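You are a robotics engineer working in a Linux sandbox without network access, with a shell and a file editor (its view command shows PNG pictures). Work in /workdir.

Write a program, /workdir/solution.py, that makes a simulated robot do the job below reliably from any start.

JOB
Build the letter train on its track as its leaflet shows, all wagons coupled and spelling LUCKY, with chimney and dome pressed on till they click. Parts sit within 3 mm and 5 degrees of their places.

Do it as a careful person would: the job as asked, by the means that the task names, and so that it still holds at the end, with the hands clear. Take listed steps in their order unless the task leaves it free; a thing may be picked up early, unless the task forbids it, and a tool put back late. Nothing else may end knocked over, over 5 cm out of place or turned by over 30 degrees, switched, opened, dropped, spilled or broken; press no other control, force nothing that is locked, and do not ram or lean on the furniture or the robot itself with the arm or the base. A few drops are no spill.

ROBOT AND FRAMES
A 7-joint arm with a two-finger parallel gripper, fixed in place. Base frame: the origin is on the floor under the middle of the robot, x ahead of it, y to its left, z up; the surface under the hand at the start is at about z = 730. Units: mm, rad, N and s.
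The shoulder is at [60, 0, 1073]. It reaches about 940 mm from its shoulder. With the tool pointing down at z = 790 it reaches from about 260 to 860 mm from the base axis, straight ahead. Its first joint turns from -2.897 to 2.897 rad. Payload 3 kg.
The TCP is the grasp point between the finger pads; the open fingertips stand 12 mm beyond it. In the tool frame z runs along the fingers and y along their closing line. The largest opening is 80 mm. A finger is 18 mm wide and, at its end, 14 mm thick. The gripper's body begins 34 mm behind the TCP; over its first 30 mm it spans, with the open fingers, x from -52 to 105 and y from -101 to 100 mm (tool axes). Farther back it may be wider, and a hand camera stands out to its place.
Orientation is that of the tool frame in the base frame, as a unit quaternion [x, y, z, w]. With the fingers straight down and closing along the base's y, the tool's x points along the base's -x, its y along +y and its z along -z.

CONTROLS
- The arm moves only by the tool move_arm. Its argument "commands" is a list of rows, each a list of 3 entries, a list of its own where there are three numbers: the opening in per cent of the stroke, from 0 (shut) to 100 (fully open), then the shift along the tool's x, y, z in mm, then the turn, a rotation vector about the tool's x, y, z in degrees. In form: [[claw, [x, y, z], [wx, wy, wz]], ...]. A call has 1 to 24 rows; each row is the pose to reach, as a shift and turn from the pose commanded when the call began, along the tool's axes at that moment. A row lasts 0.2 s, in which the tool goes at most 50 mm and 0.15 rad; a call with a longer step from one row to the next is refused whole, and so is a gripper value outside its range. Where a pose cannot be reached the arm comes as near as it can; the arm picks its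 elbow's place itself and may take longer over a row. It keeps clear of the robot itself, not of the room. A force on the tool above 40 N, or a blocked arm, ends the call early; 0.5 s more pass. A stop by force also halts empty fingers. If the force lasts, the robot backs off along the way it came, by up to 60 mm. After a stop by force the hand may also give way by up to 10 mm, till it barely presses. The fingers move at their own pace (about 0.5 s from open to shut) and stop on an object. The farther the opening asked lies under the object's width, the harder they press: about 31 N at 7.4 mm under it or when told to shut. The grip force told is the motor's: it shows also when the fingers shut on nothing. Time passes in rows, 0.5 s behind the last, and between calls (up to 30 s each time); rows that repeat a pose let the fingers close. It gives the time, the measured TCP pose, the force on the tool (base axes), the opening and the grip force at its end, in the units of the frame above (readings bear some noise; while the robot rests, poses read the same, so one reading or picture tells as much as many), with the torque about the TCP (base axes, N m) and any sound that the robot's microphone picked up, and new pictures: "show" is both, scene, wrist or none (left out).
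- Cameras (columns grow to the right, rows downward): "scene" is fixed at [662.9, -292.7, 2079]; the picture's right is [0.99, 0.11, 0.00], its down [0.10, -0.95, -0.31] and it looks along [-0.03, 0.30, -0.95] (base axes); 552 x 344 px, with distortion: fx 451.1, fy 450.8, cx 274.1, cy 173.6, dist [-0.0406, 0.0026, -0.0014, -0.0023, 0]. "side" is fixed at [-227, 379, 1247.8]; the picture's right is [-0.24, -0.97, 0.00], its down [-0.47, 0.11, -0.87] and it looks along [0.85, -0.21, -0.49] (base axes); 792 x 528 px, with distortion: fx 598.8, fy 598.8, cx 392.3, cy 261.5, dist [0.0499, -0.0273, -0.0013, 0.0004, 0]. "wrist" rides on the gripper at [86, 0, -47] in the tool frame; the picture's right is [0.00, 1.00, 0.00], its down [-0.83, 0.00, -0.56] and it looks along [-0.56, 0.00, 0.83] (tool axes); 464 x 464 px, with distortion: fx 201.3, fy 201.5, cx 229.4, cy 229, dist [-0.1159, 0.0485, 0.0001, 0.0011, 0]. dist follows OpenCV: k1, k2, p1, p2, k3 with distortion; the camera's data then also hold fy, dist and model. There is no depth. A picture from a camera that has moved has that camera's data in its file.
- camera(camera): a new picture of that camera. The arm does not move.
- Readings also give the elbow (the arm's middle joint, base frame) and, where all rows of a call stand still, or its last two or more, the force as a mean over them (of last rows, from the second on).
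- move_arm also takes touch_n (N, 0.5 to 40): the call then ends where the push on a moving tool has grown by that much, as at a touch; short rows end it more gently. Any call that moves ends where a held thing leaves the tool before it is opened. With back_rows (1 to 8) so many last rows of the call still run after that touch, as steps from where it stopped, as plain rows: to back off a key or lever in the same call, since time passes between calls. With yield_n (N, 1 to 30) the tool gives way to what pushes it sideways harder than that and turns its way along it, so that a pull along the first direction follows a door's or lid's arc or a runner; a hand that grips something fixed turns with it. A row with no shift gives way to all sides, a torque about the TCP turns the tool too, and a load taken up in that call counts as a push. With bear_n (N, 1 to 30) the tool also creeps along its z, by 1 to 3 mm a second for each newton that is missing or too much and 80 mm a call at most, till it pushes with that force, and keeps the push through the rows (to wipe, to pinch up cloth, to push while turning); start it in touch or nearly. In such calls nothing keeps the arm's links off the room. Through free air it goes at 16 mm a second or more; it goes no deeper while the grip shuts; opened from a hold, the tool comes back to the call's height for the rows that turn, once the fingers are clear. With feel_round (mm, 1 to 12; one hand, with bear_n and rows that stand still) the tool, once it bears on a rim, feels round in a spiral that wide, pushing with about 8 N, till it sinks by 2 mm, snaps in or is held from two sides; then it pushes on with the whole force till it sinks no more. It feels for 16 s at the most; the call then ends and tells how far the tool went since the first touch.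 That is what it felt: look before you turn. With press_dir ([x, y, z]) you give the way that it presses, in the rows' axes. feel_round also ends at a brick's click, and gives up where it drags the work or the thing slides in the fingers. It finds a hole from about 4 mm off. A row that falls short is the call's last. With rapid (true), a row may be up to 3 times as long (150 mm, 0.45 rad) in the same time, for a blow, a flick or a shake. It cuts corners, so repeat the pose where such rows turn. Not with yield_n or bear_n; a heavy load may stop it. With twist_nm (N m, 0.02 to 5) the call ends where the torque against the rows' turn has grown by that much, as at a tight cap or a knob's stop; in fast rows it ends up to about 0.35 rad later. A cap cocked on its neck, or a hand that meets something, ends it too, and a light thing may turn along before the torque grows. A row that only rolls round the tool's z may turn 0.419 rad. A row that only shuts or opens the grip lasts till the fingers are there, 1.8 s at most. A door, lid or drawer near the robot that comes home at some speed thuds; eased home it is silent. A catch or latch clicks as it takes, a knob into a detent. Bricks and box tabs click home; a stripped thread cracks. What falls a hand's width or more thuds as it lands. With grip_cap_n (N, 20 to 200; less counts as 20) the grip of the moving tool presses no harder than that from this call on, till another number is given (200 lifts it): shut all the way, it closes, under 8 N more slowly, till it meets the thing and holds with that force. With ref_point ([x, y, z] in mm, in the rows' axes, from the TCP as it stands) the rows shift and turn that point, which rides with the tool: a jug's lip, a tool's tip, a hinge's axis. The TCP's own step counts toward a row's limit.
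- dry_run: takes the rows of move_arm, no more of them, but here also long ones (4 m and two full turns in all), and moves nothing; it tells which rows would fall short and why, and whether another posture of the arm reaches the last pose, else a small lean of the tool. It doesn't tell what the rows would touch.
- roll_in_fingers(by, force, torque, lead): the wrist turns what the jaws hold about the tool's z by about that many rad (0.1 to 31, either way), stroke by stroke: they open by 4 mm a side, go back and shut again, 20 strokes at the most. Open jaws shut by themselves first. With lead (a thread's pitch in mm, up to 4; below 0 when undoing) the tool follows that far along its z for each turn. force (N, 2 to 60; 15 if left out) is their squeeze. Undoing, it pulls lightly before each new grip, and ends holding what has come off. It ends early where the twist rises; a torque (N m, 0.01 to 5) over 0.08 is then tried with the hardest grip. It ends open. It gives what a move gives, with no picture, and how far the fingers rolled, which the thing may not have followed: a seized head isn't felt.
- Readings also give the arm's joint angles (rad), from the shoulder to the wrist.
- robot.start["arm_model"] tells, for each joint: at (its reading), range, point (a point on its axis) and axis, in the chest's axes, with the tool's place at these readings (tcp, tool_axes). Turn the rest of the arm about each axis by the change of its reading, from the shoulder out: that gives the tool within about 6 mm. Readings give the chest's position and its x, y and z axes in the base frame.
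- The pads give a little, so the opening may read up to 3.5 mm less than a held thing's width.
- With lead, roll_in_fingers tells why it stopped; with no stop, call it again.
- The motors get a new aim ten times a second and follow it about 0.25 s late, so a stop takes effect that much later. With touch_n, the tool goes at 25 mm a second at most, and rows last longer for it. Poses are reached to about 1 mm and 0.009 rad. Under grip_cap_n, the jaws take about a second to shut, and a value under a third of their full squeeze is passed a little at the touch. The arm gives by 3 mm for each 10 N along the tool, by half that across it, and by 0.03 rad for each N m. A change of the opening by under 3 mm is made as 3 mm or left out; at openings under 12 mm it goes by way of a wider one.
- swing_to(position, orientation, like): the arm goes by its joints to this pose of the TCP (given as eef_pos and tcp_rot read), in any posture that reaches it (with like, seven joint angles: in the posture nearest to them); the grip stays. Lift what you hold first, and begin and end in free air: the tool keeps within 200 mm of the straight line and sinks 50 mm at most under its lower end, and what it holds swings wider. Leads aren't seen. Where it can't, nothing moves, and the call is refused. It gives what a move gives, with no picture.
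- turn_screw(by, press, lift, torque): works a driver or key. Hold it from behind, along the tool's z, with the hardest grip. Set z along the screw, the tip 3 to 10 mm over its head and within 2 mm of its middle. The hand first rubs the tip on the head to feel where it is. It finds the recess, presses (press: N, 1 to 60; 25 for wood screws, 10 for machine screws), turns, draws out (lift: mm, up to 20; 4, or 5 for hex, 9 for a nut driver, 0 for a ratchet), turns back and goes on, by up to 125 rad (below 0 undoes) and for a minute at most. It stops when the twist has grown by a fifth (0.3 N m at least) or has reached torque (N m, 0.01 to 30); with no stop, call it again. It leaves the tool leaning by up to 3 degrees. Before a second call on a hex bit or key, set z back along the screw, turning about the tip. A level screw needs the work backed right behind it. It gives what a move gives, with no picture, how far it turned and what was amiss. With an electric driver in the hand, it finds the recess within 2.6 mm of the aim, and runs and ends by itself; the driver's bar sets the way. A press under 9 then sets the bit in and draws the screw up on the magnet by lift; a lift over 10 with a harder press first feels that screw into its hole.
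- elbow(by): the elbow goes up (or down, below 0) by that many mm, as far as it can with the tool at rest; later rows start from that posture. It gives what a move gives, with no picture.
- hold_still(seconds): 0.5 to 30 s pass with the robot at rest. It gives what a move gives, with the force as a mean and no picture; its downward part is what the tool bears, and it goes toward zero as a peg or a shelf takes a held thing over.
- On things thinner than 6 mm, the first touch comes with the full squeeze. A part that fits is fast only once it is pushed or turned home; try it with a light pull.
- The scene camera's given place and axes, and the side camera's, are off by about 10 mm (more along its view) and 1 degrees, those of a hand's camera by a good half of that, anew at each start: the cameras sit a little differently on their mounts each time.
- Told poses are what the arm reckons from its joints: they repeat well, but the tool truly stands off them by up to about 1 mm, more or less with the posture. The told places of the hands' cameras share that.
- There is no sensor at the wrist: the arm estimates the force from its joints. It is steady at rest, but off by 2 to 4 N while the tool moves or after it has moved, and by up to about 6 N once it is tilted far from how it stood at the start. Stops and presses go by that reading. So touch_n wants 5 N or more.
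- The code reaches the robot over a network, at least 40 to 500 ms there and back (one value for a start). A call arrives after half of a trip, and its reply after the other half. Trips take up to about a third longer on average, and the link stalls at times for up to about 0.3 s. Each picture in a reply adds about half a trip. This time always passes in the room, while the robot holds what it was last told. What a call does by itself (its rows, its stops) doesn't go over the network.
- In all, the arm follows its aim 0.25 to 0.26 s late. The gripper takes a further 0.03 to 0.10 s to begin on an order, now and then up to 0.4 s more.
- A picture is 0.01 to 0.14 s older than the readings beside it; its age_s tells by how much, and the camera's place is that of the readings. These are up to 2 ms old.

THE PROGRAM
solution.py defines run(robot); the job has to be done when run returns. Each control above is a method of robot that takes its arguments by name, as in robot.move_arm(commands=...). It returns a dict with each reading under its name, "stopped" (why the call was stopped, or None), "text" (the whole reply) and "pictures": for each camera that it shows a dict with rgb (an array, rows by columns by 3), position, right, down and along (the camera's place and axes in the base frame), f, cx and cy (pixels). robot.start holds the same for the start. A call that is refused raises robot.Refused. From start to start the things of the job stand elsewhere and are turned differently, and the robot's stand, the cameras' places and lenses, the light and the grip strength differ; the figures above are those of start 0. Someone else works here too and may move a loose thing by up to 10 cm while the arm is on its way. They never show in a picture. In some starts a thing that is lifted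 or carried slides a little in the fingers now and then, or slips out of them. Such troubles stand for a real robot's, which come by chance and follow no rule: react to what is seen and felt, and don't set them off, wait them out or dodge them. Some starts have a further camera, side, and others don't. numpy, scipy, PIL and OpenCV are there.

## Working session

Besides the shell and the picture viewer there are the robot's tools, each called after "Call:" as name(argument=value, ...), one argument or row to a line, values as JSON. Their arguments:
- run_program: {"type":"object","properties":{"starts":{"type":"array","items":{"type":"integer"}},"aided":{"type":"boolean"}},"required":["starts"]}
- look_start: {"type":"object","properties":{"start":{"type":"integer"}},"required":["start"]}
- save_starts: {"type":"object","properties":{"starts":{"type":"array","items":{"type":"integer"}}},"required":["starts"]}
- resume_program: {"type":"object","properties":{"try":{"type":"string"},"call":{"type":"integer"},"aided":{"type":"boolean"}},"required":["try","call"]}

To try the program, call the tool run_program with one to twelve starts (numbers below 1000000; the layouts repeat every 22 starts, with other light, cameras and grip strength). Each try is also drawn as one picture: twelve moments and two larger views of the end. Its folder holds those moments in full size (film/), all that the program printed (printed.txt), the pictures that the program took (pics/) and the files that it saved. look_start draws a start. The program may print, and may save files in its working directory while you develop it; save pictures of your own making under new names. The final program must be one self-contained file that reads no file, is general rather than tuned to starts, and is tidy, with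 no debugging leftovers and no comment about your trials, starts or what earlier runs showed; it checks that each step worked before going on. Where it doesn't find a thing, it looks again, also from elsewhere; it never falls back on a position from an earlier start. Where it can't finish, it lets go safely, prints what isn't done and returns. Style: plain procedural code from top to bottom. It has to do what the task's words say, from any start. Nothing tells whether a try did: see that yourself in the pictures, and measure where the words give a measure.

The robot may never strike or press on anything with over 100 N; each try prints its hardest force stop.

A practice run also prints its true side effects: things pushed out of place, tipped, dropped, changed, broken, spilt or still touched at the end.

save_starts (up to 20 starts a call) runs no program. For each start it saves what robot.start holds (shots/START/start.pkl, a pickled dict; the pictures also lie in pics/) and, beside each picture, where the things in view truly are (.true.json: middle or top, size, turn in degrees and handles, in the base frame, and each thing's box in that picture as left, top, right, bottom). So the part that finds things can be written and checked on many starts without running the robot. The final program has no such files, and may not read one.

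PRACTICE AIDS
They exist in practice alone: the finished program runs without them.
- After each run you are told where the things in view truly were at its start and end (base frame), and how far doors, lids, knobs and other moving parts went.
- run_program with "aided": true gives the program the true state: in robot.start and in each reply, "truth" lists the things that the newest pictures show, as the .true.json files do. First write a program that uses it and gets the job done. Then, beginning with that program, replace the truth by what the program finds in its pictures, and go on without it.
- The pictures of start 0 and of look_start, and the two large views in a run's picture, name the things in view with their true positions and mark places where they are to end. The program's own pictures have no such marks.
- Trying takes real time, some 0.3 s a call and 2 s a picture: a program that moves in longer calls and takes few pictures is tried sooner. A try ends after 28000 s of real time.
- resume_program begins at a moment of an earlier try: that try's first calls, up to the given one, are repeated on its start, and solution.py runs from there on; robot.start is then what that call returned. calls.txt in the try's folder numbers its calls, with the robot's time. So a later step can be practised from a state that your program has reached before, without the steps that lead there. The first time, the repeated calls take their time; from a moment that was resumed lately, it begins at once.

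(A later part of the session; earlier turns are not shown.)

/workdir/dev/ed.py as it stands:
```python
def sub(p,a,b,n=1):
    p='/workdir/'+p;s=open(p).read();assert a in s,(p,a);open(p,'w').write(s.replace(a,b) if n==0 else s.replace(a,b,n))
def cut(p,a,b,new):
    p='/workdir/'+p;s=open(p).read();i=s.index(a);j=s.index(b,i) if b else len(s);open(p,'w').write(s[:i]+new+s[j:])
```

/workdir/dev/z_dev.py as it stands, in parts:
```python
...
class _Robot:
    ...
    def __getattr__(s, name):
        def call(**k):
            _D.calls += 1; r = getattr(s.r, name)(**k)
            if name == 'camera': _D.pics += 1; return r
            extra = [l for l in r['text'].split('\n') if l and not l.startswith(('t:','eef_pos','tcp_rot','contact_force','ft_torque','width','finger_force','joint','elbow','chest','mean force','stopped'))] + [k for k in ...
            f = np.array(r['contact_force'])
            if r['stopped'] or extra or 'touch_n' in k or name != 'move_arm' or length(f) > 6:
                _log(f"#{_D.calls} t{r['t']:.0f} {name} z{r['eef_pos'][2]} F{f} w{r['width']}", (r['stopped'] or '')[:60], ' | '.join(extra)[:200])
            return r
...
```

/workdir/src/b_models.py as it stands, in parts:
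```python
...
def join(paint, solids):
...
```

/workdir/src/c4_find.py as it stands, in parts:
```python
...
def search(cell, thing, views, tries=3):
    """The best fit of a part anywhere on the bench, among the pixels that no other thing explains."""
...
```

Call:
run_program(
  starts=[0,4,14,15,6,9],
)

```text
start 0: the program ran to its end; ended at 1533 s after 716 calls; force stops 0; side effects: none; picture: runs/014_start0/film.png
truly, at the start (base frame, mm): display track middle [670.0, 273.0, 753.0], turned -45.0 degrees; engine chassis middle [236.0, 323.0, 755.0], turned 170.0 degrees; engine boiler middle [357.0, 422.0, 765.0], turned -45.0 degrees; engine cab middle [429.0, 349.0, 768.0], turned -45.0 degrees; cab roof middle [492.0, 286.0, 749.0], turned -45.0 degrees; train wagon middle [535.0, 65.0, 761.0], turned 20.0 degrees; red letter middle [720.0, 27.0, 768.0], turned -42.0 degrees; train wagon middle [603.0, 10.0, 761.0], turned 48.0 degrees; orange letter middle [943.0, -62.0, 761.0], turned 32.0 degrees; train wagon middle [658.0, -40.0, 761.0], turned 48.0 degrees; yellow letter middle [895.0, -2.0, 761.0], turned 4.0 degrees; train wagon middle [714.0, -91.0, 761.0], turned 48.0 degrees; green letter middle [616.0, 122.0, 768.0], turned -42.0 degrees; train wagon middle [767.0, -171.0, 761.0], turned 31.0 degrees; purple letter middle [668.0, 74.0, 768.0], turned -42.0 degrees; engine chimney middle [272.0, 415.0, 756.0], turned 165.0 degrees
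truly, at the end (base frame, mm): display track middle [670.0, 273.0, 753.0], turned -45.0 degrees; engine chassis middle [546.0, 397.0, 762.0], turned -45.0 degrees; engine boiler middle [526.0, 416.0, 794.0], turned -45.0 degrees; engine cab middle [563.0, 380.0, 797.0], turned 136.0 degrees; cab roof middle [563.0, 380.0, 830.0], turned -43.0 degrees; train wagon middle [609.0, 335.0, 762.0], turned -45.0 degrees; red letter middle [610.0, 334.0, 797.0], turned -45.0 degrees; train wagon middle [661.0, 282.0, 762.0], turned -45.0 degrees; orange letter middle [662.0, 281.0, 797.0], turned 135.0 degrees; train wagon middle [713.0, 231.0, 762.0], turned -44.0 degrees; yellow letter middle [715.0, 230.0, 797.0], turned -44.0 degrees; train wagon middle [767.0, 179.0, 762.0], turned -44.0 degrees; green letter middle [768.0, 178.0, 797.0], turned -44.0 degrees; train wagon middle [820.0, 127.0, 762.0], turned -45.0 degrees; purple letter middle [821.0, 126.0, 797.0], turned 135.0 degrees; engine chimney middle [514.0, 428.0, 829.0], turned 124.0 degrees

start 4: the program ran to its end; ended at 1251 s after 618 calls; force stops 0; side effects: none; picture: runs/014_start4/film.png
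truly, at the start (base frame, mm): display track middle [256.0, 714.0, 753.0], turned 2.0 degrees; engine chassis middle [-9.0, 500.0, 761.0], turned -4.0 degrees; engine boiler middle [-31.0, 597.0, 765.0], turned -4.0 degrees; engine cab middle [70.0, 590.0, 768.0], turned -4.0 degrees; cab roof middle [160.0, 585.0, 749.0], turned -4.0 degrees; train wagon middle [289.0, 493.0, 752.0], turned 10.0 degrees; red letter middle [485.0, 595.0, 768.0], turned 0.0 degrees; train wagon middle [410.0, 504.0, 761.0], turned 90.0 degrees; orange letter middle [567.0, 688.0, 761.0], turned -84.0 degrees; train wagon middle [485.0, 504.0, 761.0], turned 90.0 degrees; yellow letter middle [637.0, 681.0, 761.0], turned 88.0 degrees; train wagon middle [565.0, 441.0, 754.0], turned -84.0 degrees; green letter middle [345.0, 595.0, 768.0], turned 0.0 degrees; train wagon middle [679.0, 504.0, 752.0], turned 95.0 degrees; purple letter middle [415.0, 595.0, 768.0], turned 0.0 degrees; engine chimney middle [185.0, 476.0, 756.0], turned -147.0 degrees
truly, at the end (base frame, mm): display track middle [256.0, 714.0, 753.0], turned 2.0 degrees; engine chassis middle [80.0, 710.0, 762.0], turned 1.0 degrees; engine boiler middle [52.0, 709.0, 794.0], turned 2.0 degrees; engine cab middle [104.0, 710.0, 797.0], turned -178.0 degrees; cab roof middle [104.0, 710.0, 830.0], turned 3.0 degrees; train wagon middle [169.0, 712.0, 762.0], turned 1.0 degrees; red letter middle [170.0, 712.0, 797.0], turned 1.0 degrees; train wagon middle [244.0, 714.0, 762.0], turned 2.0 degrees; orange letter middle [245.0, 714.0, 797.0], turned 2.0 degrees; train wagon middle [317.0, 715.0, 762.0], turned 2.0 degrees; yellow letter middle [319.0, 715.0, 797.0], turned 1.0 degrees; train wagon middle [392.0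, 718.0, 762.0], turned 2.0 degrees; green letter middle [393.0, 718.0, 797.0], turned 2.0 degrees; train wagon middle [466.0, 720.0, 762.0], turned 2.0 degrees; purple letter middle [467.0, 720.0, 797.0], turned -178.0 degrees; engine chimney middle [35.0, 708.0, 829.0], turned 150.0 degrees

start 14: the program ran to its end; ended at 1037 s after 531 calls; force stops 0; side effects: none; picture: runs/014_start14/film.png
truly, at the start (base frame, mm): display track middle [618.0, 410.0, 753.0], turned -44.0 degrees; engine chassis middle [270.0, 379.0, 761.0], turned -166.0 degrees; engine boiler middle [318.0, 505.0, 765.0], turned -39.0 degrees; engine cab middle [397.0, 442.0, 768.0], turned -39.0 degrees; cab roof middle [468.0, 386.0, 749.0], turned -39.0 degrees; train wagon middle [497.0, 183.0, 761.0], turned -89.0 degrees; red letter middle [698.0, 150.0, 768.0], turned -45.0 degrees; train wagon middle [580.0, 139.0, 761.0], turned 45.0 degrees; orange letter middle [917.0, 51.0, 761.0], turned -19.0 degrees; train wagon middle [633.0, 86.0, 761.0], turned 45.0 degrees; yellow letter middle [815.0, 149.0, 761.0], turned 159.0 degrees; train wagon middle [861.0, 2.0, 745.0], turned -39.0 degrees; green letter middle [600.0, 249.0, 768.0], turned -45.0 degrees; train wagon middle [662.0, -28.0, 752.0], turned 128.0 degrees; purple letter middle [649.0, 200.0, 768.0], turned -45.0 degrees; engine chimney middle [336.0, 275.0, 739.0], turned -159.0 degrees
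truly, at the end (base frame, mm): display track middle [617.0, 410.0, 753.0], turned -44.0 degrees; engine chassis middle [491.0, 532.0, 762.0], turned -43.0 degrees; engine boiler middle [471.0, 551.0, 794.0], turned -43.0 degrees; engine cab middle [509.0, 515.0, 797.0], turned 137.0 degrees; cab roof middle [509.0, 516.0, 830.0], turned -43.0 degrees; train wagon middle [556.0, 470.0, 762.0], turned -44.0 degrees; red letter middle [698.0, 150.0, 768.0], turned -45.0 degrees; train wagon middle [610.0, 418.0, 762.0], turned -43.0 degrees; orange letter middle [917.0, 51.0, 761.0], turned -19.0 degrees; train wagon middle [663.0, 368.0, 762.0], turned -44.0 degrees; yellow letter middle [815.0, 149.0, 761.0], turned 159.0 degrees; train wagon middle [769.0, 266.0, 762.0], turned -44.0 degrees; green letter middle [600.0, 249.0, 768.0], turned -45.0 degrees; train wagon middle [716.0, 317.0, 762.0], turned -44.0 degrees; purple letter middle [649.0, 200.0, 768.0], turned -45.0 degrees; engine chimney middle [336.0, 275.0, 739.0], turned -159.0 degrees
Not done: chimney

start 15: the program ran to its end; ended at 1127 s after 575 calls; force stops 0; side effects: none; picture: runs/014_start15/film.png
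truly, at the start (base frame, mm): display track middle [595.0, 351.0, 753.0], turned -48.0 degrees; engine chassis middle [224.0, 370.0, 761.0], turned 38.0 degrees; engine boiler middle [249.0, 480.0, 765.0], turned -45.0 degrees; engine cab middle [320.0, 408.0, 768.0], turned -45.0 degrees; cab roof middle [384.0, 344.0, 749.0], turned -45.0 degrees; train wagon middle [490.0, 178.0, 761.0], turned -42.0 degrees; red letter middle [658.0, 113.0, 768.0], turned -45.0 degrees; train wagon middle [498.0, 65.0, 754.0], turned -126.0 degrees; orange letter middle [825.0, -51.0, 761.0], turned -100.0 degrees; train wagon middle [593.0, 49.0, 761.0], turned 45.0 degrees; yellow letter middle [930.0, 45.0, 761.0], turned -112.0 degrees; train wagon middle [646.0, -4.0, 761.0], turned 45.0 degrees; green letter middle [559.0, 212.0, 768.0], turned -45.0 degrees; train wagon middle [699.0, -58.0, 761.0], turned 45.0 degrees; purple letter middle [608.0, 163.0, 768.0], turned -45.0 degrees; engine chimney middle [168.0, 394.0, 756.0], turned -131.0 degrees
truly, at the end (base frame, mm): display track middle [595.0, 351.0, 753.0], turned -48.0 degrees; engine chassis middle [479.0, 481.0, 762.0], turned -48.0 degrees; engine boiler middle [460.0, 501.0, 794.0], turned -48.0 degrees; engine cab middle [495.0, 463.0, 797.0], turned -48.0 degrees; cab roof middle [495.0, 463.0, 830.0], turned 132.0 degrees; train wagon middle [538.0, 415.0, 762.0], turned -48.0 degrees; red letter middle [539.0, 414.0, 797.0], turned -48.0 degrees; train wagon middle [587.0, 361.0, 762.0], turned -48.0 degrees; orange letter middle [588.0, 360.0, 797.0], turned -48.0 degrees; train wagon middle [637.0, 306.0, 762.0], turned -47.0 degrees; yellow letter middle [638.0, 305.0, 797.0], turned -47.0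 degrees; train wagon middle [687.0, 251.0, 762.0], turned -48.0 degrees; green letter middle [688.0, 250.0, 797.0], turned -47.0 degrees; train wagon middle [736.0, 196.0, 762.0], turned -48.0 degrees; purple letter middle [737.0, 195.0, 797.0], turned 132.0 degrees; engine chimney middle [448.0, 514.0, 829.0], turned 91.0 degrees

start 6: the program ran to its end; ended at 1431 s after 682 calls; force stops 0; side effects: none; picture: runs/014_start6/film.png
truly, at the start (base frame, mm): display track middle [598.0, 538.0, 753.0], turned -44.0 degrees; engine chassis middle [242.0, 545.0, 761.0], turned 165.0 degrees; engine boiler middle [315.0, 591.0, 765.0], turned -40.0 degrees; engine cab middle [393.0, 526.0, 768.0], turned -40.0 degrees; cab roof middle [497.0, 375.0, 742.0], turned 165.0 degrees; train wagon middle [472.0, 220.0, 753.0], turned -95.0 degrees; red letter middle [693.0, 219.0, 768.0], turned -45.0 degrees; train wagon middle [575.0, 208.0, 761.0], turned 45.0 degrees; orange letter middle [865.0, 181.0, 761.0], turned -56.0 degrees; train wagon middle [628.0, 155.0, 761.0], turned 45.0 degrees; yellow letter middle [742.0, 170.0, 768.0], turned -45.0 degrees; train wagon middle [681.0, 102.0, 761.0], turned 45.0 degrees; green letter middle [594.0, 318.0, 768.0], turned -45.0 degrees; train wagon middle [791.0, 32.0, 752.0], turned -112.0 degrees; purple letter middle [727.0, 297.0, 738.0], turned 155.0 degrees; engine chimney middle [361.0, 385.0, 756.0], turned -158.0 degrees
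truly, at the end (base frame, mm): display track middle [598.0, 538.0, 753.0], turned -44.0 degrees; engine chassis middle [473.0, 659.0, 762.0], turned -44.0 degrees; engine boiler middle [452.0, 679.0, 794.0], turned -44.0 degrees; engine cab middle [490.0, 643.0, 797.0], turned -44.0 degrees; cab roof middle [490.0, 643.0, 830.0], turned -44.0 degrees; train wagon middle [536.0, 598.0, 762.0], turned -44.0 degrees; red letter middle [537.0, 597.0, 797.0], turned -44.0 degrees; train wagon middle [590.0, 547.0, 762.0], turned -44.0 degrees; orange letter middle [590.0, 546.0, 797.0], turned -44.0 degrees; train wagon middle [642.0, 496.0, 762.0], turned -44.0 degrees; yellow letter middle [643.0, 495.0, 797.0], turned -44.0 degrees; train wagon middle [694.0, 445.0, 762.0], turned -44.0 degrees; green letter middle [696.0, 444.0, 797.0], turned -44.0 degrees; train wagon middle [749.0, 394.0, 762.0], turned -44.0 degrees; purple letter middle [750.0, 393.0, 797.0], turned 137.0 degrees; engine chimney middle [440.0, 690.0, 829.0], turned -149.0 degrees

start 9: the program ran to its end; ended at 1338 s after 644 calls; force stops 0; side effects: none; picture: runs/014_start9/film.png
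truly, at the start (base frame, mm): display track middle [688.0, 258.0, 753.0], turned -45.0 degrees; engine chassis middle [432.0, 204.0, 761.0], turned -173.0 degrees; engine boiler middle [395.0, 376.0, 765.0], turned -45.0 degrees; engine cab middle [467.0, 304.0, 768.0], turned -45.0 degrees; cab roof middle [603.0, 195.0, 742.0], turned -68.0 degrees; train wagon middle [590.0, 81.0, 761.0], turned -82.0 degrees; red letter middle [764.0, 7.0, 768.0], turned -45.0 degrees; train wagon middle [646.0, -4.0, 761.0], turned 45.0 degrees; orange letter middle [919.0, 0.0, 738.0], turned -60.0 degrees; train wagon middle [699.0, -57.0, 761.0], turned 45.0 degrees; yellow letter middle [936.0, -150.0, 761.0], turned -92.0 degrees; train wagon middle [732.0, -135.0, 761.0], turned -130.0 degrees; green letter middle [665.0, 106.0, 768.0], turned -45.0 degrees; train wagon middle [889.0, -202.0, 744.0], turned 135.0 degrees; purple letter middle [714.0, 57.0, 768.0], turned -45.0 degrees; engine chimney middle [229.0, 362.0, 739.0], turned -56.0 degrees
truly, at the end (base frame, mm): display track middle [688.0, 258.0, 753.0], turned -45.0 degrees; engine chassis middle [564.0, 383.0, 762.0], turned -45.0 degrees; engine boiler middle [544.0, 402.0, 794.0], turned -44.0 degrees; engine cab middle [581.0, 365.0, 797.0], turned -44.0 degrees; cab roof middle [581.0, 365.0, 830.0], turned 137.0 degrees; train wagon middle [626.0, 319.0, 762.0], turned -45.0 degrees; red letter middle [627.0, 318.0, 797.0], turned -45.0 degrees; train wagon middle [679.0, 268.0, 762.0], turned -45.0 degrees; orange letter middle [680.0, 267.0, 797.0], turned -45.0 degrees; train wagon middle [731.0, 216.0, 762.0], turned -45.0 degrees; yellow letter middle [732.0, 215.0, 797.0], turned -45.0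 degrees; train wagon middle [783.0, 164.0, 762.0], turned -45.0 degrees; green letter middle [784.0, 163.0, 797.0], turned -45.0 degrees; train wagon middle [836.0, 112.0, 762.0], turned -45.0 degrees; purple letter middle [837.0, 111.0, 797.0], turned 136.0 degrees; engine chimney middle [532.0, 414.0, 829.0], turned -86.0 degrees
```

```bash
cd /workdir; cat > dev/sm.sh <<'E'
#!/bin/bash
# summary of runs: per step, number of picks, lowering pecks, losses, final misfit
for d in /workdir/runs/$1*; do python - "$d" <<'P'
import sys,re
d=sys.argv[1];t=open(d+'/log.txt').read()
out=[]
for blk in re.split(r'\n(?=== \w+ #)',t)[1:]:
    name=blk.split()[1];picks=len(re.findall(r'^ *pick #',blk,re.M));lose=re.findall(r'LOSE (\w+)',blk);sd=blk.count('set_down_anywhere')
    pecks=sum(len(re.findall(r'settle',b.split(' ->')[0]))-1 for b in blk.split('lower #')[1:] if 'settle' in b.split(' ->')[0])
    m=re.search(r'== done \[(.*?)\]',blk);e=[float(x) for x in m.group(1).split()] if m else None
    s=name+('' if picks==1 else f' {picks}picks')+(f' {pecks}pecks' if pecks else '')+(f' {sd}setdown' if sd else '')+(f' lost:{",".join(lose)}' if lose else '')
    s+=' FAIL' if e is None else (f' x{e[0]:.1f}' if name in('chassis','wagon') else '')+(f' !{e}' if max(map(abs,e[1:]))>1.3 else '')
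    out.append(s)
print(d.split('/')[-1],'|',' | '.join(out),'|',t.strip().split('\n')[-1],'EXC' if 'Traceback' in t else '')
P
done
E
chmod +x dev/sm.sh; dev/sm.sh 014
```

```text
014_start0 | chassis x0.6 | wagon 1pecks x-0.3 | wagon x-0.4 | wagon x-1.2 | wagon 2picks lost:wagon x-1.1 | wagon x-0.5 | boiler | cab | roof | chimney | dome | L 2picks 14pecks 1setdown | U | C | K | Y | END t1533 real 1765 cpu 116 
014_start14 | chassis x0.2 | wagon x0.4 | wagon x-0.6 | wagon x-0.6 | wagon 2pecks x-0.1 | wagon 2picks 1pecks x-0.5 | boiler | cab 9picks 8setdown | roof | chimney 0picks FAIL | END t1037 real 1209 cpu 119 
014_start15 | chassis x-0.2 | wagon x0.2 | wagon x0.2 | wagon x-0.2 | wagon x-0.1 | wagon x-0.5 | boiler | cab | roof | chimney | dome | L | U | C | K | Y | END t1127 real 1276 cpu 107 
014_start4 | chassis x0.7 | wagon x0.7 | wagon x-0.4 | wagon x-0.6 | wagon x-0.8 | wagon 2picks x-0.0 | boiler | cab | roof | chimney | dome | L | U | C 2picks | K 1pecks | Y | END t1251 real 1463 cpu 119 
014_start6 | chassis x0.3 | wagon x0.9 | wagon x0.6 | wagon x-0.2 | wagon x-1.3 | wagon 2picks x-0.8 | boiler | cab | roof 1pecks lost:roof,roof,roof | chimney | dome | L | U | C | K | Y 2picks | END t1431 real 1581 cpu 132 
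014_start9 | chassis lost:chassis x0.1 | wagon x-0.7 | wagon x0.5 | wagon x-0.9 | wagon x-1.9 | wagon 3picks x-1.9 | boiler | cab | roof | chimney | dome | L | U 3picks | C | K | Y | END t1337 real 1504 cpu 131 
```

```bash
cd /workdir && cp solution.py dev/sol_014.py; for s in 0 15 9; do sed -n '/press_home/,/^ *-> /p' runs/014_start$s/log.txt | cut -c1-150; done | head -90; python -c "
import cv2
im=cv2.imread('/workdir/runs/014_start15/film.png');cv2.imwrite('/tmp/v.png',im[600:])"
```

```text
  press_home #351
    #352 t816 move_arm z878.6 F[ 0.4 -0.5  0.1] w79.6  joints allow a turn about the tool's z of
    #353 t817 move_arm z878.5 F[ 0.5 -0.5  0.1] w0.0  joints allow a turn about the tool's z of
    #354 t819 move_arm z861.7 F[-1.  -0.4 -1.4] w0.0  joints allow a turn about the tool's z of
    #355 t821 move_arm z861.9 F[ 0.5 -1.3 -0.7] w0.0  joints allow a turn about the tool's z of
    settle 2 [ 0.29 -0.33 -0.  ] 0.58
    #356 t823 move_arm z855.7 F[ 0.7 -0.5  0.3] w0.0 stopped in row 6: the force on the tool changed by as much a joints allow a turn about the tool's
    #357 t824 move_arm z855.6 F[ 0.  -0.5  4. ] w0.0  joints allow a turn about the tool's z of
    #358 t825 move_arm z855.4 F[ 0.5  0.5 10.6] w0.0  joints allow a turn about the tool's z of
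    #359 t826 move_arm z855.4 F[-0.1 -0.9 15.2] w0.0  joints allow a turn about the tool's z of
    #360 t827 move_arm z855.0 F[-1.2 -1.1 20.7] w0.0  joints allow a turn about the tool's z of
    #361 t828 move_arm z854.2 F[-1.6 -0.9 22.7] w0.0  heard: snap | joints allow a turn about the tool's z of | heard
    #362 t829 move_arm z853.9 F[-2.4 -1.5 26.7] w0.0  joints allow a turn about the tool's z of
    #363 t830 move_arm z853.9 F[-4.8 -2.8 32.4] w0.0  joints allow a turn about the tool's z of
    #364 t832 move_arm z862.4 F[-0.1  0.7 -1.4] w0.0  joints allow a turn about the tool's z of
    #365 t834 move_arm z879.1 F[-0.7  1.   0. ] w0.0  joints allow a turn about the tool's z of
   -> False
  press_home #406
    #407 t924 move_arm z870.1 F[-0.4 -0.1  0.2] w80.1  joints allow a turn about the tool's z of
    #408 t926 move_arm z870.0 F[-0.5 -0.1  0.1] w0.0  joints allow a turn about the tool's z of
    #409 t928 move_arm z852.5 F[0.4 0.  0.5] w0.0  joints allow a turn about the tool's z of
    settle 1 [0.34 0.36 0.  ] 0.25
    #410 t930 move_arm z845.9 F[-1.1 -0.3  2.7] w0.0 stopped in row 6: the force on the tool changed by as much a joints allow a turn about the tool's
    #411 t931 move_arm z845.7 F[-1.2 -0.5  5.7] w0.0  joints allow a turn about the tool's z of
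    #412 t932 move_arm z845.6 F[-1.3 -1.1  9.1] w0.0  joints allow a turn about the tool's z of
    #413 t933 move_arm z844.5 F[ 0.6 -1.  12.1] w0.0  heard: snap | joints allow a turn about the tool's z of | heard
    #414 t934 move_arm z844.3 F[-0.3 -1.3 18.1] w0.0  joints allow a turn about the tool's z of
    #415 t935 move_arm z844.3 F[-0.6 -1.  21.2] w0.0  joints allow a turn about the tool's z of
    #416 t936 move_arm z844.3 F[-1.3 -1.5 25. ] w0.0  joints allow a turn about the tool's z of
    #417 t937 move_arm z844.2 F[-1.8 -2.2 30.9] w0.0  joints allow a turn about the tool's z of
    #418 t938 move_arm z844.1 F[-0.5 -2.2 33. ] w0.0  joints allow a turn about the tool's z of
    #419 t939 move_arm z844.1 F[-1.4 -3.  38.8] w0.0  joints allow a turn about the tool's z of
    #420 t941 move_arm z848.2 F[-0.9 -1.2  0.5] w0.0  joints allow a turn about the tool's z of
    #421 t942 move_arm z869.6 F[-0.9 -1.2 -0.8] w0.0  joints allow a turn about the tool's z of
   -> False
  press_home #340
    #341 t690 move_arm z879.9 F[ 1.8  0.2 -1.7] w79.9  joints allow a turn about the tool's z of
    travel True [0.4 0.2] q [ 0.92  0.57 -0.    1.85 -0.    0.72 -2.22] now [ 0.08  0.83  0.98  1.79 -0.83  0.99 -1.73]
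    #342 t691 move_arm z879.9 F[ 1.8  0.2 -1.7] w0.0  joints allow a turn about the tool's z of
    #343 t693 move_arm z862.2 F[ 2.4  1.  -0.6] w0.0  joints allow a turn about the tool's z of
    #344 t694 move_arm z862.9 F[ 1.2  0.  -1.5] w0.0  joints allow a turn about the tool's z of
    settle 2 [-0.41  0.14  0.32] 0.32
    #345 t696 move_arm z857.0 F[ 1.5  1.2 -2.2] w0.0 stopped in row 6: the force on the tool changed by as much a joints allow a turn about the tool's
    #346 t697 move_arm z856.8 F[1.1 0.3 2.9] w0.0  joints allow a turn about the tool's z of
    #347 t698 move_arm z856.8 F[0.3 0.  7.7] w0.0  joints allow a turn about the tool's z of
    #348 t699 move_arm z856.6 F[-0.7 -0.4 12.3] w0.0  joints allow a turn about the tool's z of
    #349 t699 move_arm z855.9 F[-0.7 -0.3 16. ] w0.0  joints allow a turn about the tool's z of
    #350 t700 move_arm z855.3 F[ 0.4 -0.5 21.4] w0.0  heard: snap | joints allow a turn about the tool's z of | heard
    #351 t701 move_arm z855.3 F[-0.1 -0.7 24.9] w0.0  joints allow a turn about the tool's z of
    #352 t702 move_arm z855.2 F[-1.1 -0.3 30.7] w0.0  joints allow a turn about the tool's z of
    #353 t702 move_arm z855.2 F[-0.6  1.3 33.5] w0.0  joints allow a turn about the tool's z of
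    #354 t704 move_arm z861.1 F[ 1.5  1.1 -0.8] w0.0  joints allow a turn about the tool's z of
    #355 t705 move_arm z879.8 F[ 2.5  1.2 -1.1] w0.0  joints allow a turn about the tool's z of
   -> False
  press_home #395
    #396 t787 move_arm z869.7 F[1.9 0.5 0.2] w79.7  joints allow a turn about the tool's z of
    travel True [0.4 0.4] q [ 0.88  0.58 -0.    1.87 -0.    0.7  -1.74] now [ 0.1   0.78  0.88  1.82 -0.74  0.93 -1.29]
    #397 t788 move_arm z869.7 F[1.8 0.5 0.3] w0.0  joints allow a turn about the tool's z of
    #398 t790 move_arm z853.0 F[ 1.  -0.7  0.2] w0.0  joints allow a turn about the tool's z of
    #399 t791 move_arm z852.7 F[ 1.8 -0.1 -1.2] w0.0  joints allow a turn about the tool's z of
    #400 t793 move_arm z852.4 F[ 0.4 -0.6  0.4] w0.0  joints allow a turn about the tool's z of
    #401 t794 move_arm z852.9 F[-0.2  0.3  0. ] w0.0  joints allow a turn about the tool's z of
    #402 t796 move_arm z852.3 F[2.  0.  0.4] w0.0  joints allow a turn about the tool's z of
    settle 5 [ 0.09  0.29 -0.45] 0.37
    #403 t798 move_arm z846.9 F[ 2.2 -0.3  0.1] w0.0 stopped in row 6: the force on the tool changed by as much a joints allow a turn about the tool's
    #404 t798 move_arm z846.8 F[ 2.4 -0.6  5.5] w0.0  joints allow a turn about the tool's z of
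    #405 t799 move_arm z846.6 F[ 1.2 -1.8 10. ] w0.0  joints allow a turn about the tool's z of
    #406 t800 move_arm z846.5 F[ 1.2 -0.7 14. ] w0.0  joints allow a turn about the tool's z of
    #407 t801 move_arm z845.7 F[ 0.3 -2.5 18.7] w0.0  heard: snap | joints allow a turn about the tool's z of | heard
    #408 t802 move_arm z845.6 F[ 1.2 -1.3 22.2] w0.0  joints allow a turn about the tool's z of
    #409 t802 move_arm z845.5 F[ 0.8 -2.1 27.9] w0.0  joints allow a turn about the tool's z of
    #410 t803 move_arm z845.5 F[ 0.3 -3.1 32.2] w0.0  joints allow a turn about the tool's z of
    #411 t804 move_arm z845.4 F[ 1.  -1.8 37.7] w0.0  joints allow a turn about the tool's z of
    #412 t805 move_arm z851.1 F[ 0.   0.1 -0.1] w0.0  joints allow a turn about the tool's z of
    #413 t806 move_arm z869.7 F[ 1.7  0.4 -2.8] w0.0  joints allow a turn about the tool's z of
   -> False
  press_home #381
    #382 t815 move_arm z879.3 F[ 1.1  0.6 -1.1] w79.8  joints allow a turn about the tool's z of
    #383 t816 move_arm z879.3 F[ 1.1  0.5 -1. ] w0.0  joints allow a turn about the tool's z of
    #384 t818 move_arm z862.5 F[ 0.9  0.5 -0.4] w0.0  joints allow a turn about the tool's z of
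    settle 1 [-0.06  0.01  0.39] 0.19
    #385 t820 move_arm z856.9 F[0.  0.6 1. ] w0.0 stopped in row 6: the force on the tool changed by as much a joints allow a turn about the tool's z 
    #386 t821 move_arm z856.8 F[-0.3  0.8  4.9] w0.0  joints allow a turn about the tool's z of
    #387 t822 move_arm z856.5 F[-0.5 -0.7  9.4] w0.0  joints allow a turn about the tool's z of
    #388 t822 move_arm z856.4 F[-1.  -0.4 12.7] w0.0  joints allow a turn about the tool's z of
    #389 t824 move_arm z855.4 F[-0.2 -0.7 15.5] w0.0  heard: snap | joints allow a turn about the tool's z of | heard
    #390 t824 move_arm z855.3 F[-0.7 -0.5 20.1] w0.0  joints allow a turn about the tool's z of
    #391 t825 move_arm z855.3 F[-1.6 -0.8 23.9] w0.0  joints allow a turn about the tool's z of
    #392 t826 move_arm z855.2 F[-1.1 -0.7 29.5] w0.0  joints allow a turn about the tool's z of
    #393 t827 move_arm z855.1 F[-1.8 -0.7 32.8] w0.0  joints allow a turn about the tool's z of
```

View /tmp/v.png

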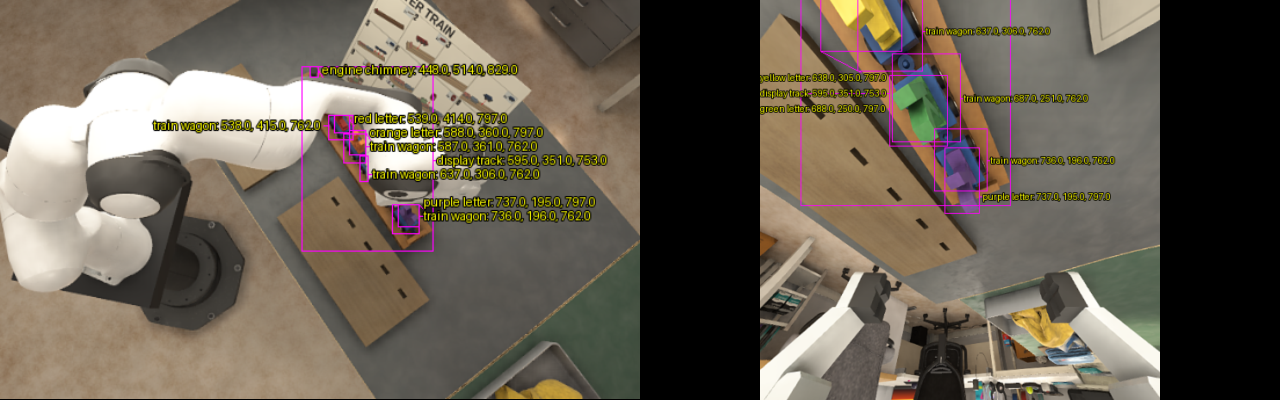

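```bash
cd /workdir && python - <<'E'
exec(open('dev/ed.py').read())
sub('dev/z_dev.py'," + [k for k in r if k not in s.start and k != 'mean force']","")
E
cat > dev/lg.sh <<'E'
#!/bin/bash
# lg.sh RUN 'from-pattern' NLINES [exclude-regex]
sed -n "/$2/,\$p" /workdir/runs/$1/log.txt | grep -v "w[0-9.]*  joints allow a turn about the tool's z of$" | sed "s/ | joints allow.*//; s/ joints allow.*//; s/stopped in row \([0-9]*\): the force on the tool changed.*/TOUCH/" | grep -v "${4:-zzzz}" | cut -c1-140 | head -$3
E
chmod +x dev/lg.sh; dev/lg.sh 014_start0 '== L #' 75 'refit L\|travel'; echo; dev/lg.sh 014_start14 '== cab #' 24
```

```text
== L #429 t960 real 1096
  examine L #429
   -> True [719.5  27.  768.2] up [ 0. -0.  1.] [ 0.13 -0.17  0.24] [ 0.  -0.   0.1]
  plan L cost 2.9 y[ 0. -1.  0.] z[-0.26  0.   -0.97] at[-0.3  0.  20.3] w13.7 o27 tw0 lean 14 q[ 0.    0.87  0.01  1.54  0.21  0.94 -2.54] 
  pick #435
    settle 1 [ 0.37 -0.02  0.28] 0.24
   -> True width 13.8 for 13.7
  in hand True [ 0.2  -0.38 -0.21] [-0.3 -1.1  0. ]
  place wagon [-0.  0. 28.] up[ 0. -0.  1.] lean 15 q[ 0.49  0.72  0.01  1.76  0.36  0.78 -2.14]
  lower #443
    in hand True [-1.16 -0.03  1.04] [ 0.8 -0.7  1.1]
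    refit wagon pic134x1 m327 p0.92 s0.56 e0.85 [-0.67 -0.19  0.06] [ 0.  -0.2 -0.4]
    settle 1 [0.22 0.05 0.03] 0.31
    #447 t1005 move_arm z805.9 F[-0.4 -1.6 -0.3] w13.5 TOUCH
    in hand True [-0.04  0.09 -0.1 ] [-0.1 -0.7  0.1]
    refit wagon pic135x1 m320 p0.89 s0.55 e0.86 [-0.17 -0.03 -0.03] [ 0.  -0.1 -0. ]
    settle 4 [-0.16  0.02  0.15] 0.33
    #454 t1017 move_arm z805.8 F[-0.9 -0.8  1.6] w13.5 TOUCH
    in hand True [-0.65 -0.13  0.12] [ 0.   0.2 -0.3]
    refit wagon pic136x1 m314 p0.88 s0.55 e0.85 [ 0.12  0.03 -0.02] [-0.   0.  -0.2]
    settle 5 [0.07 0.42 0.58] 0.31
    #462 t1030 move_arm z805.6 F[-0.2 -3.4 -0.9] w13.5 TOUCH
    in hand True [0.46 0.05 0.05] [-0.2  0.   0.1]
    refit wagon pic137x1 m314 p0.90 s0.55 e0.84 [-0.04  0.02  0.07] [-0.  -0.1  0.1]
    settle 2 [-0.07 -0.08  0.49] 0.21
    #467 t1038 move_arm z806.0 F[-0.7 -2.1 -0.1] w13.5 TOUCH
    in hand True [0.3  0.09 0.23] [-0.2 -0.3 -0.3]
    refit wagon pic138x1 m321 p0.90 s0.55 e0.85 [-0.09  0.39  0.06] [-0.1  0.2  0.2]
    settle 5 [-0.51 -0.1  -0.26] 0.26
    #475 t1051 move_arm z805.7 F[-0.1 -2.1  1.6] w13.5 TOUCH
    in hand True [-0.37 -0.17  0.34] [0.5 0.3 0.3]
    refit wagon pic139x1 m326 p0.91 s0.56 e0.86 [ 0.15 -0.12  0.12] [ 0.1  0.  -0.1]
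    settle 2 [-0.04  0.    0.12] 0.29
    #480 t1058 move_arm z806.4 F[-1.4 -0.6  1.5] w13.5 TOUCH
    in hand True [-0.32  0.22 -0.32] [-0.3  0.1 -0. ]
    refit wagon pic140x1 m319 p0.89 s0.55 e0.86 [ 0.03  0.2  -0.19] [-0. -0.  0.]
    settle 5 [0.23 0.64 0.22] 0.29
    #488 t1072 move_arm z805.9 F[-1.2 -1.5  1.2] w13.5 TOUCH
    in hand True [ 0.31 -0.13 -0.49] [-0.2  0.1  0. ]
    refit wagon pic141x1 m321 p0.89 s0.56 e0.86 [ 0.06 -0.14 -0.04] [-0.1 -0.2 -0.1]
    settle 4 [ 0.16 -0.01  0.19] 0.11
    #495 t1083 move_arm z805.7 F[-1.3 -0.7  2. ] w13.5 TOUCH
   -> False [ 0.55 -0.41 19.99] [0.1 0.  0.1]
  in hand True [-0.92 -0.39  0.82] [ 0.8 -0.3 -0.2]
  place wagon [-0.  0. 28.] up[ 0. -0.  1.] lean 17 q[ 0.49  0.72  0.01  1.75  0.42  0.79 -2.16]
  lower #497
    in hand True [-0.38 -0.2  -0.16] [-0.  -2.7 -0.2]
    refit wagon pic143x1 m344 p0.91 s0.56 e0.89 [-0.08 -0.01  0.05] [ 0.1 -0.   0.1]
    settle 5 [ 0.06  0.34 -0.2 ] 0.4
    #505 t1099 move_arm z805.5 F[-0.8 -1.2  1.2] w13.5 TOUCH
    in hand True [-2.27  0.46  2.13] [-0.5  0.3 -0.9]
    refit wagon pic144x1 m304 p0.88 s0.55 e0.83 [-0.02  0.41 -0.07] [-0.  -0.   0.2]
    settle 5 [ 0.06 -0.82  0.18] 0.19
    #513 t1112 move_arm z805.9 F[-1.1 -0.9  0.8] w13.5 TOUCH
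    in hand True [-0.01  0.29 -0.22] [-0.1 -0.4  0. ]
    refit wagon pic145x1 m311 p0.89 s0.55 e0.85 [0.08 0.13 0.06] [ 0.1  0.1 -0.1]
    settle 4 [ 0.04  0.17 -0.21] 0.13
    #520 t1123 move_arm z805.6 F[-0.6 -1.6  2.6] w13.5 TOUCH
    in hand True [ 0.51 -0.17 -0.35] [-0.2  0.8  0.1]
    refit wagon pic146x1 m302 p0.92 s0.53 e0.82 [ 0.1  -0.04 -0.06] [ 0.2 -0.   0.1]
    settle 4 [ 0.24 -0.05 -0.1 ] 0.07
    #527 t1134 move_arm z807.1 F[ 0.8 -0.8  0. ] w13.5 TOUCH
    in hand True [-0.3   0.08  0.41] [ 0.4 -0.2 -0.1]
    refit wagon pic147x1 m311 p0.88 s0.55 e0.85 [-0.01  0.   -0.01] [-0.1 -0.  -0. ]
    settle 1 [0.08 0.23 0.23] 0.32
    #531 t1140 move_arm z805.8 F[-0.1 -0.7  1.7] w13.5 TOUCH
    in hand True [ 2.01  0.11 -0.68] [-0.4  2.9  0.6]
    refit wagon pic148x1 m311 p0.91 s0.54 e0.84 [0.22 0.19 0.01] [-0.  -0.  -0.1]
    settle 1 [0.05 0.23 0.44] 0.31
    #535 t1146 move_arm z806.5 F[-0.6 -0.3  2. ] w13.5 TOUCH
    in hand True [ 0.88  0.04 -0.36] [-0.4 -0.2 -0. ]
    refit wagon pic149x1 m319 p0.90 s0.55 e0.84 [-0.23 -0.19  0.23] [-0.1  0.1  0.1]
    settle 2 [-0.12 -0.    0.7 ] 0.4
    #540 t1153 move_arm z805.8 F[-0.3 -0.7  0.3] w13.5 TOUCH
    in hand True [-1.23 -0.13  0.35] [1.2 0.9 0.3]

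== cab #278 t548 real 710
  examine cab #278
    refit cab pic88x3 m418 p0.98 s0.83 e0.78 [-0.66  0.1   0.18] [ 0.1  0.1 -0.1]
   -> True [398.1 441.7 767.6] up [-0.  0.  1.] [-0.66  0.09  0.18] [ 0.1  0.1 -0.1]
  plan cab cost 1.5 y[ 0. -1.  0.] z[ 0.  0. -1.] at[ 0.   0.  21.9] w37.7 o47 tw0 lean 0 q[ 0.92  0.57 -0.    2.16 -0.    0.41  1.6 ] place
  pick #284
    refit cab pic89x1 m400 p1.00 s0.62 e1.04 [ 0.14 -0.53  0.26] [-0.2  0.2  0.2]
    settle 2 [-0.39 -0.05  0.14] 0.18
   -> True width 38.1 for 37.7
    refit cab pic90x1 m228 p1.00 s0.48 e1.08 [-0.2  -0.65 -0.18] [-0.5 -0.5  0.1]
    refit cab pic90x1 m228 p1.00 s0.48 e1.04 [-0.25 -0.67 -0.32] [-0.6 -0.8  0.1]
  in hand True [ 0.39 -0.46 -0.18] [ 0.5 -0.5  0.1]
  place chassis [31. -0. 28.] up[-0.  0.  1.] lean 0 q[0.85 0.78 0.   1.64 0.01 0.72 1.6 ]
  lower #292
      refit cab pic91x1 m118 p0.97 s0.20 e1.22 [ 0.09  0.09 -0.12] [-0.  -0.1  0. ]
      refit cab pic91x1 m118 p0.97 s0.20 e1.22 [ 0.09  0.09 -0.16] [-0.  -0.2  0. ]
    in hand True [-0.04  0.09 -0.12] [ 0.  -0.1  0. ]
    refit chassis pic91x1 m-36 p-1.00 s0.08 e0.00 [0. 0. 0.] [0. 0. 0.]
   -> False [-0.29  0.14 23.49] [0.2 0.1 0.3]
    refit cab pic92x1 m119 p0.97 s0.20 e1.23 [ 0.15  0.01 -0.07] [ 0.  -0.1 -0. ]
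    refit cab pic92x1 m119 p0.97 s0.20 e1.23 [ 0.15  0.02 -0.09] [ 0.  -0.2 -0.1]
  in hand True [-0.1   0.   -0.07] [-0.  -0.1 -0. ]
  place chassis [31. -0. 28.] up[-0.  0.  1.] lean 0 q[0.85 0.78 0.   1.64 0.01 0.72 1.6 ]
  set_down_anywhere #295
```

```bash
cd /workdir && ls && wc -l src/* && cat build.sh
```

```text
build.sh
dev
pics
runs
shots
solution.py
src
start0
   89 src/a_head.py
  238 src/b_models.py
   38 src/c1_camera.py
  112 src/c2_colour.py
   93 src/c3_edges.py
  177 src/c4_find.py
  232 src/d_arm.py
  188 src/e_look.py
  211 src/f_plan.py
  250 src/g_work.py
 1628 total
#!/bin/sh
cd /workdir; cat src/*.py > solution.py
for f in "$@"; do cat $f >> solution.py; done
python -c "compile(open('/workdir/solution.py').read(),'s','exec')"
```

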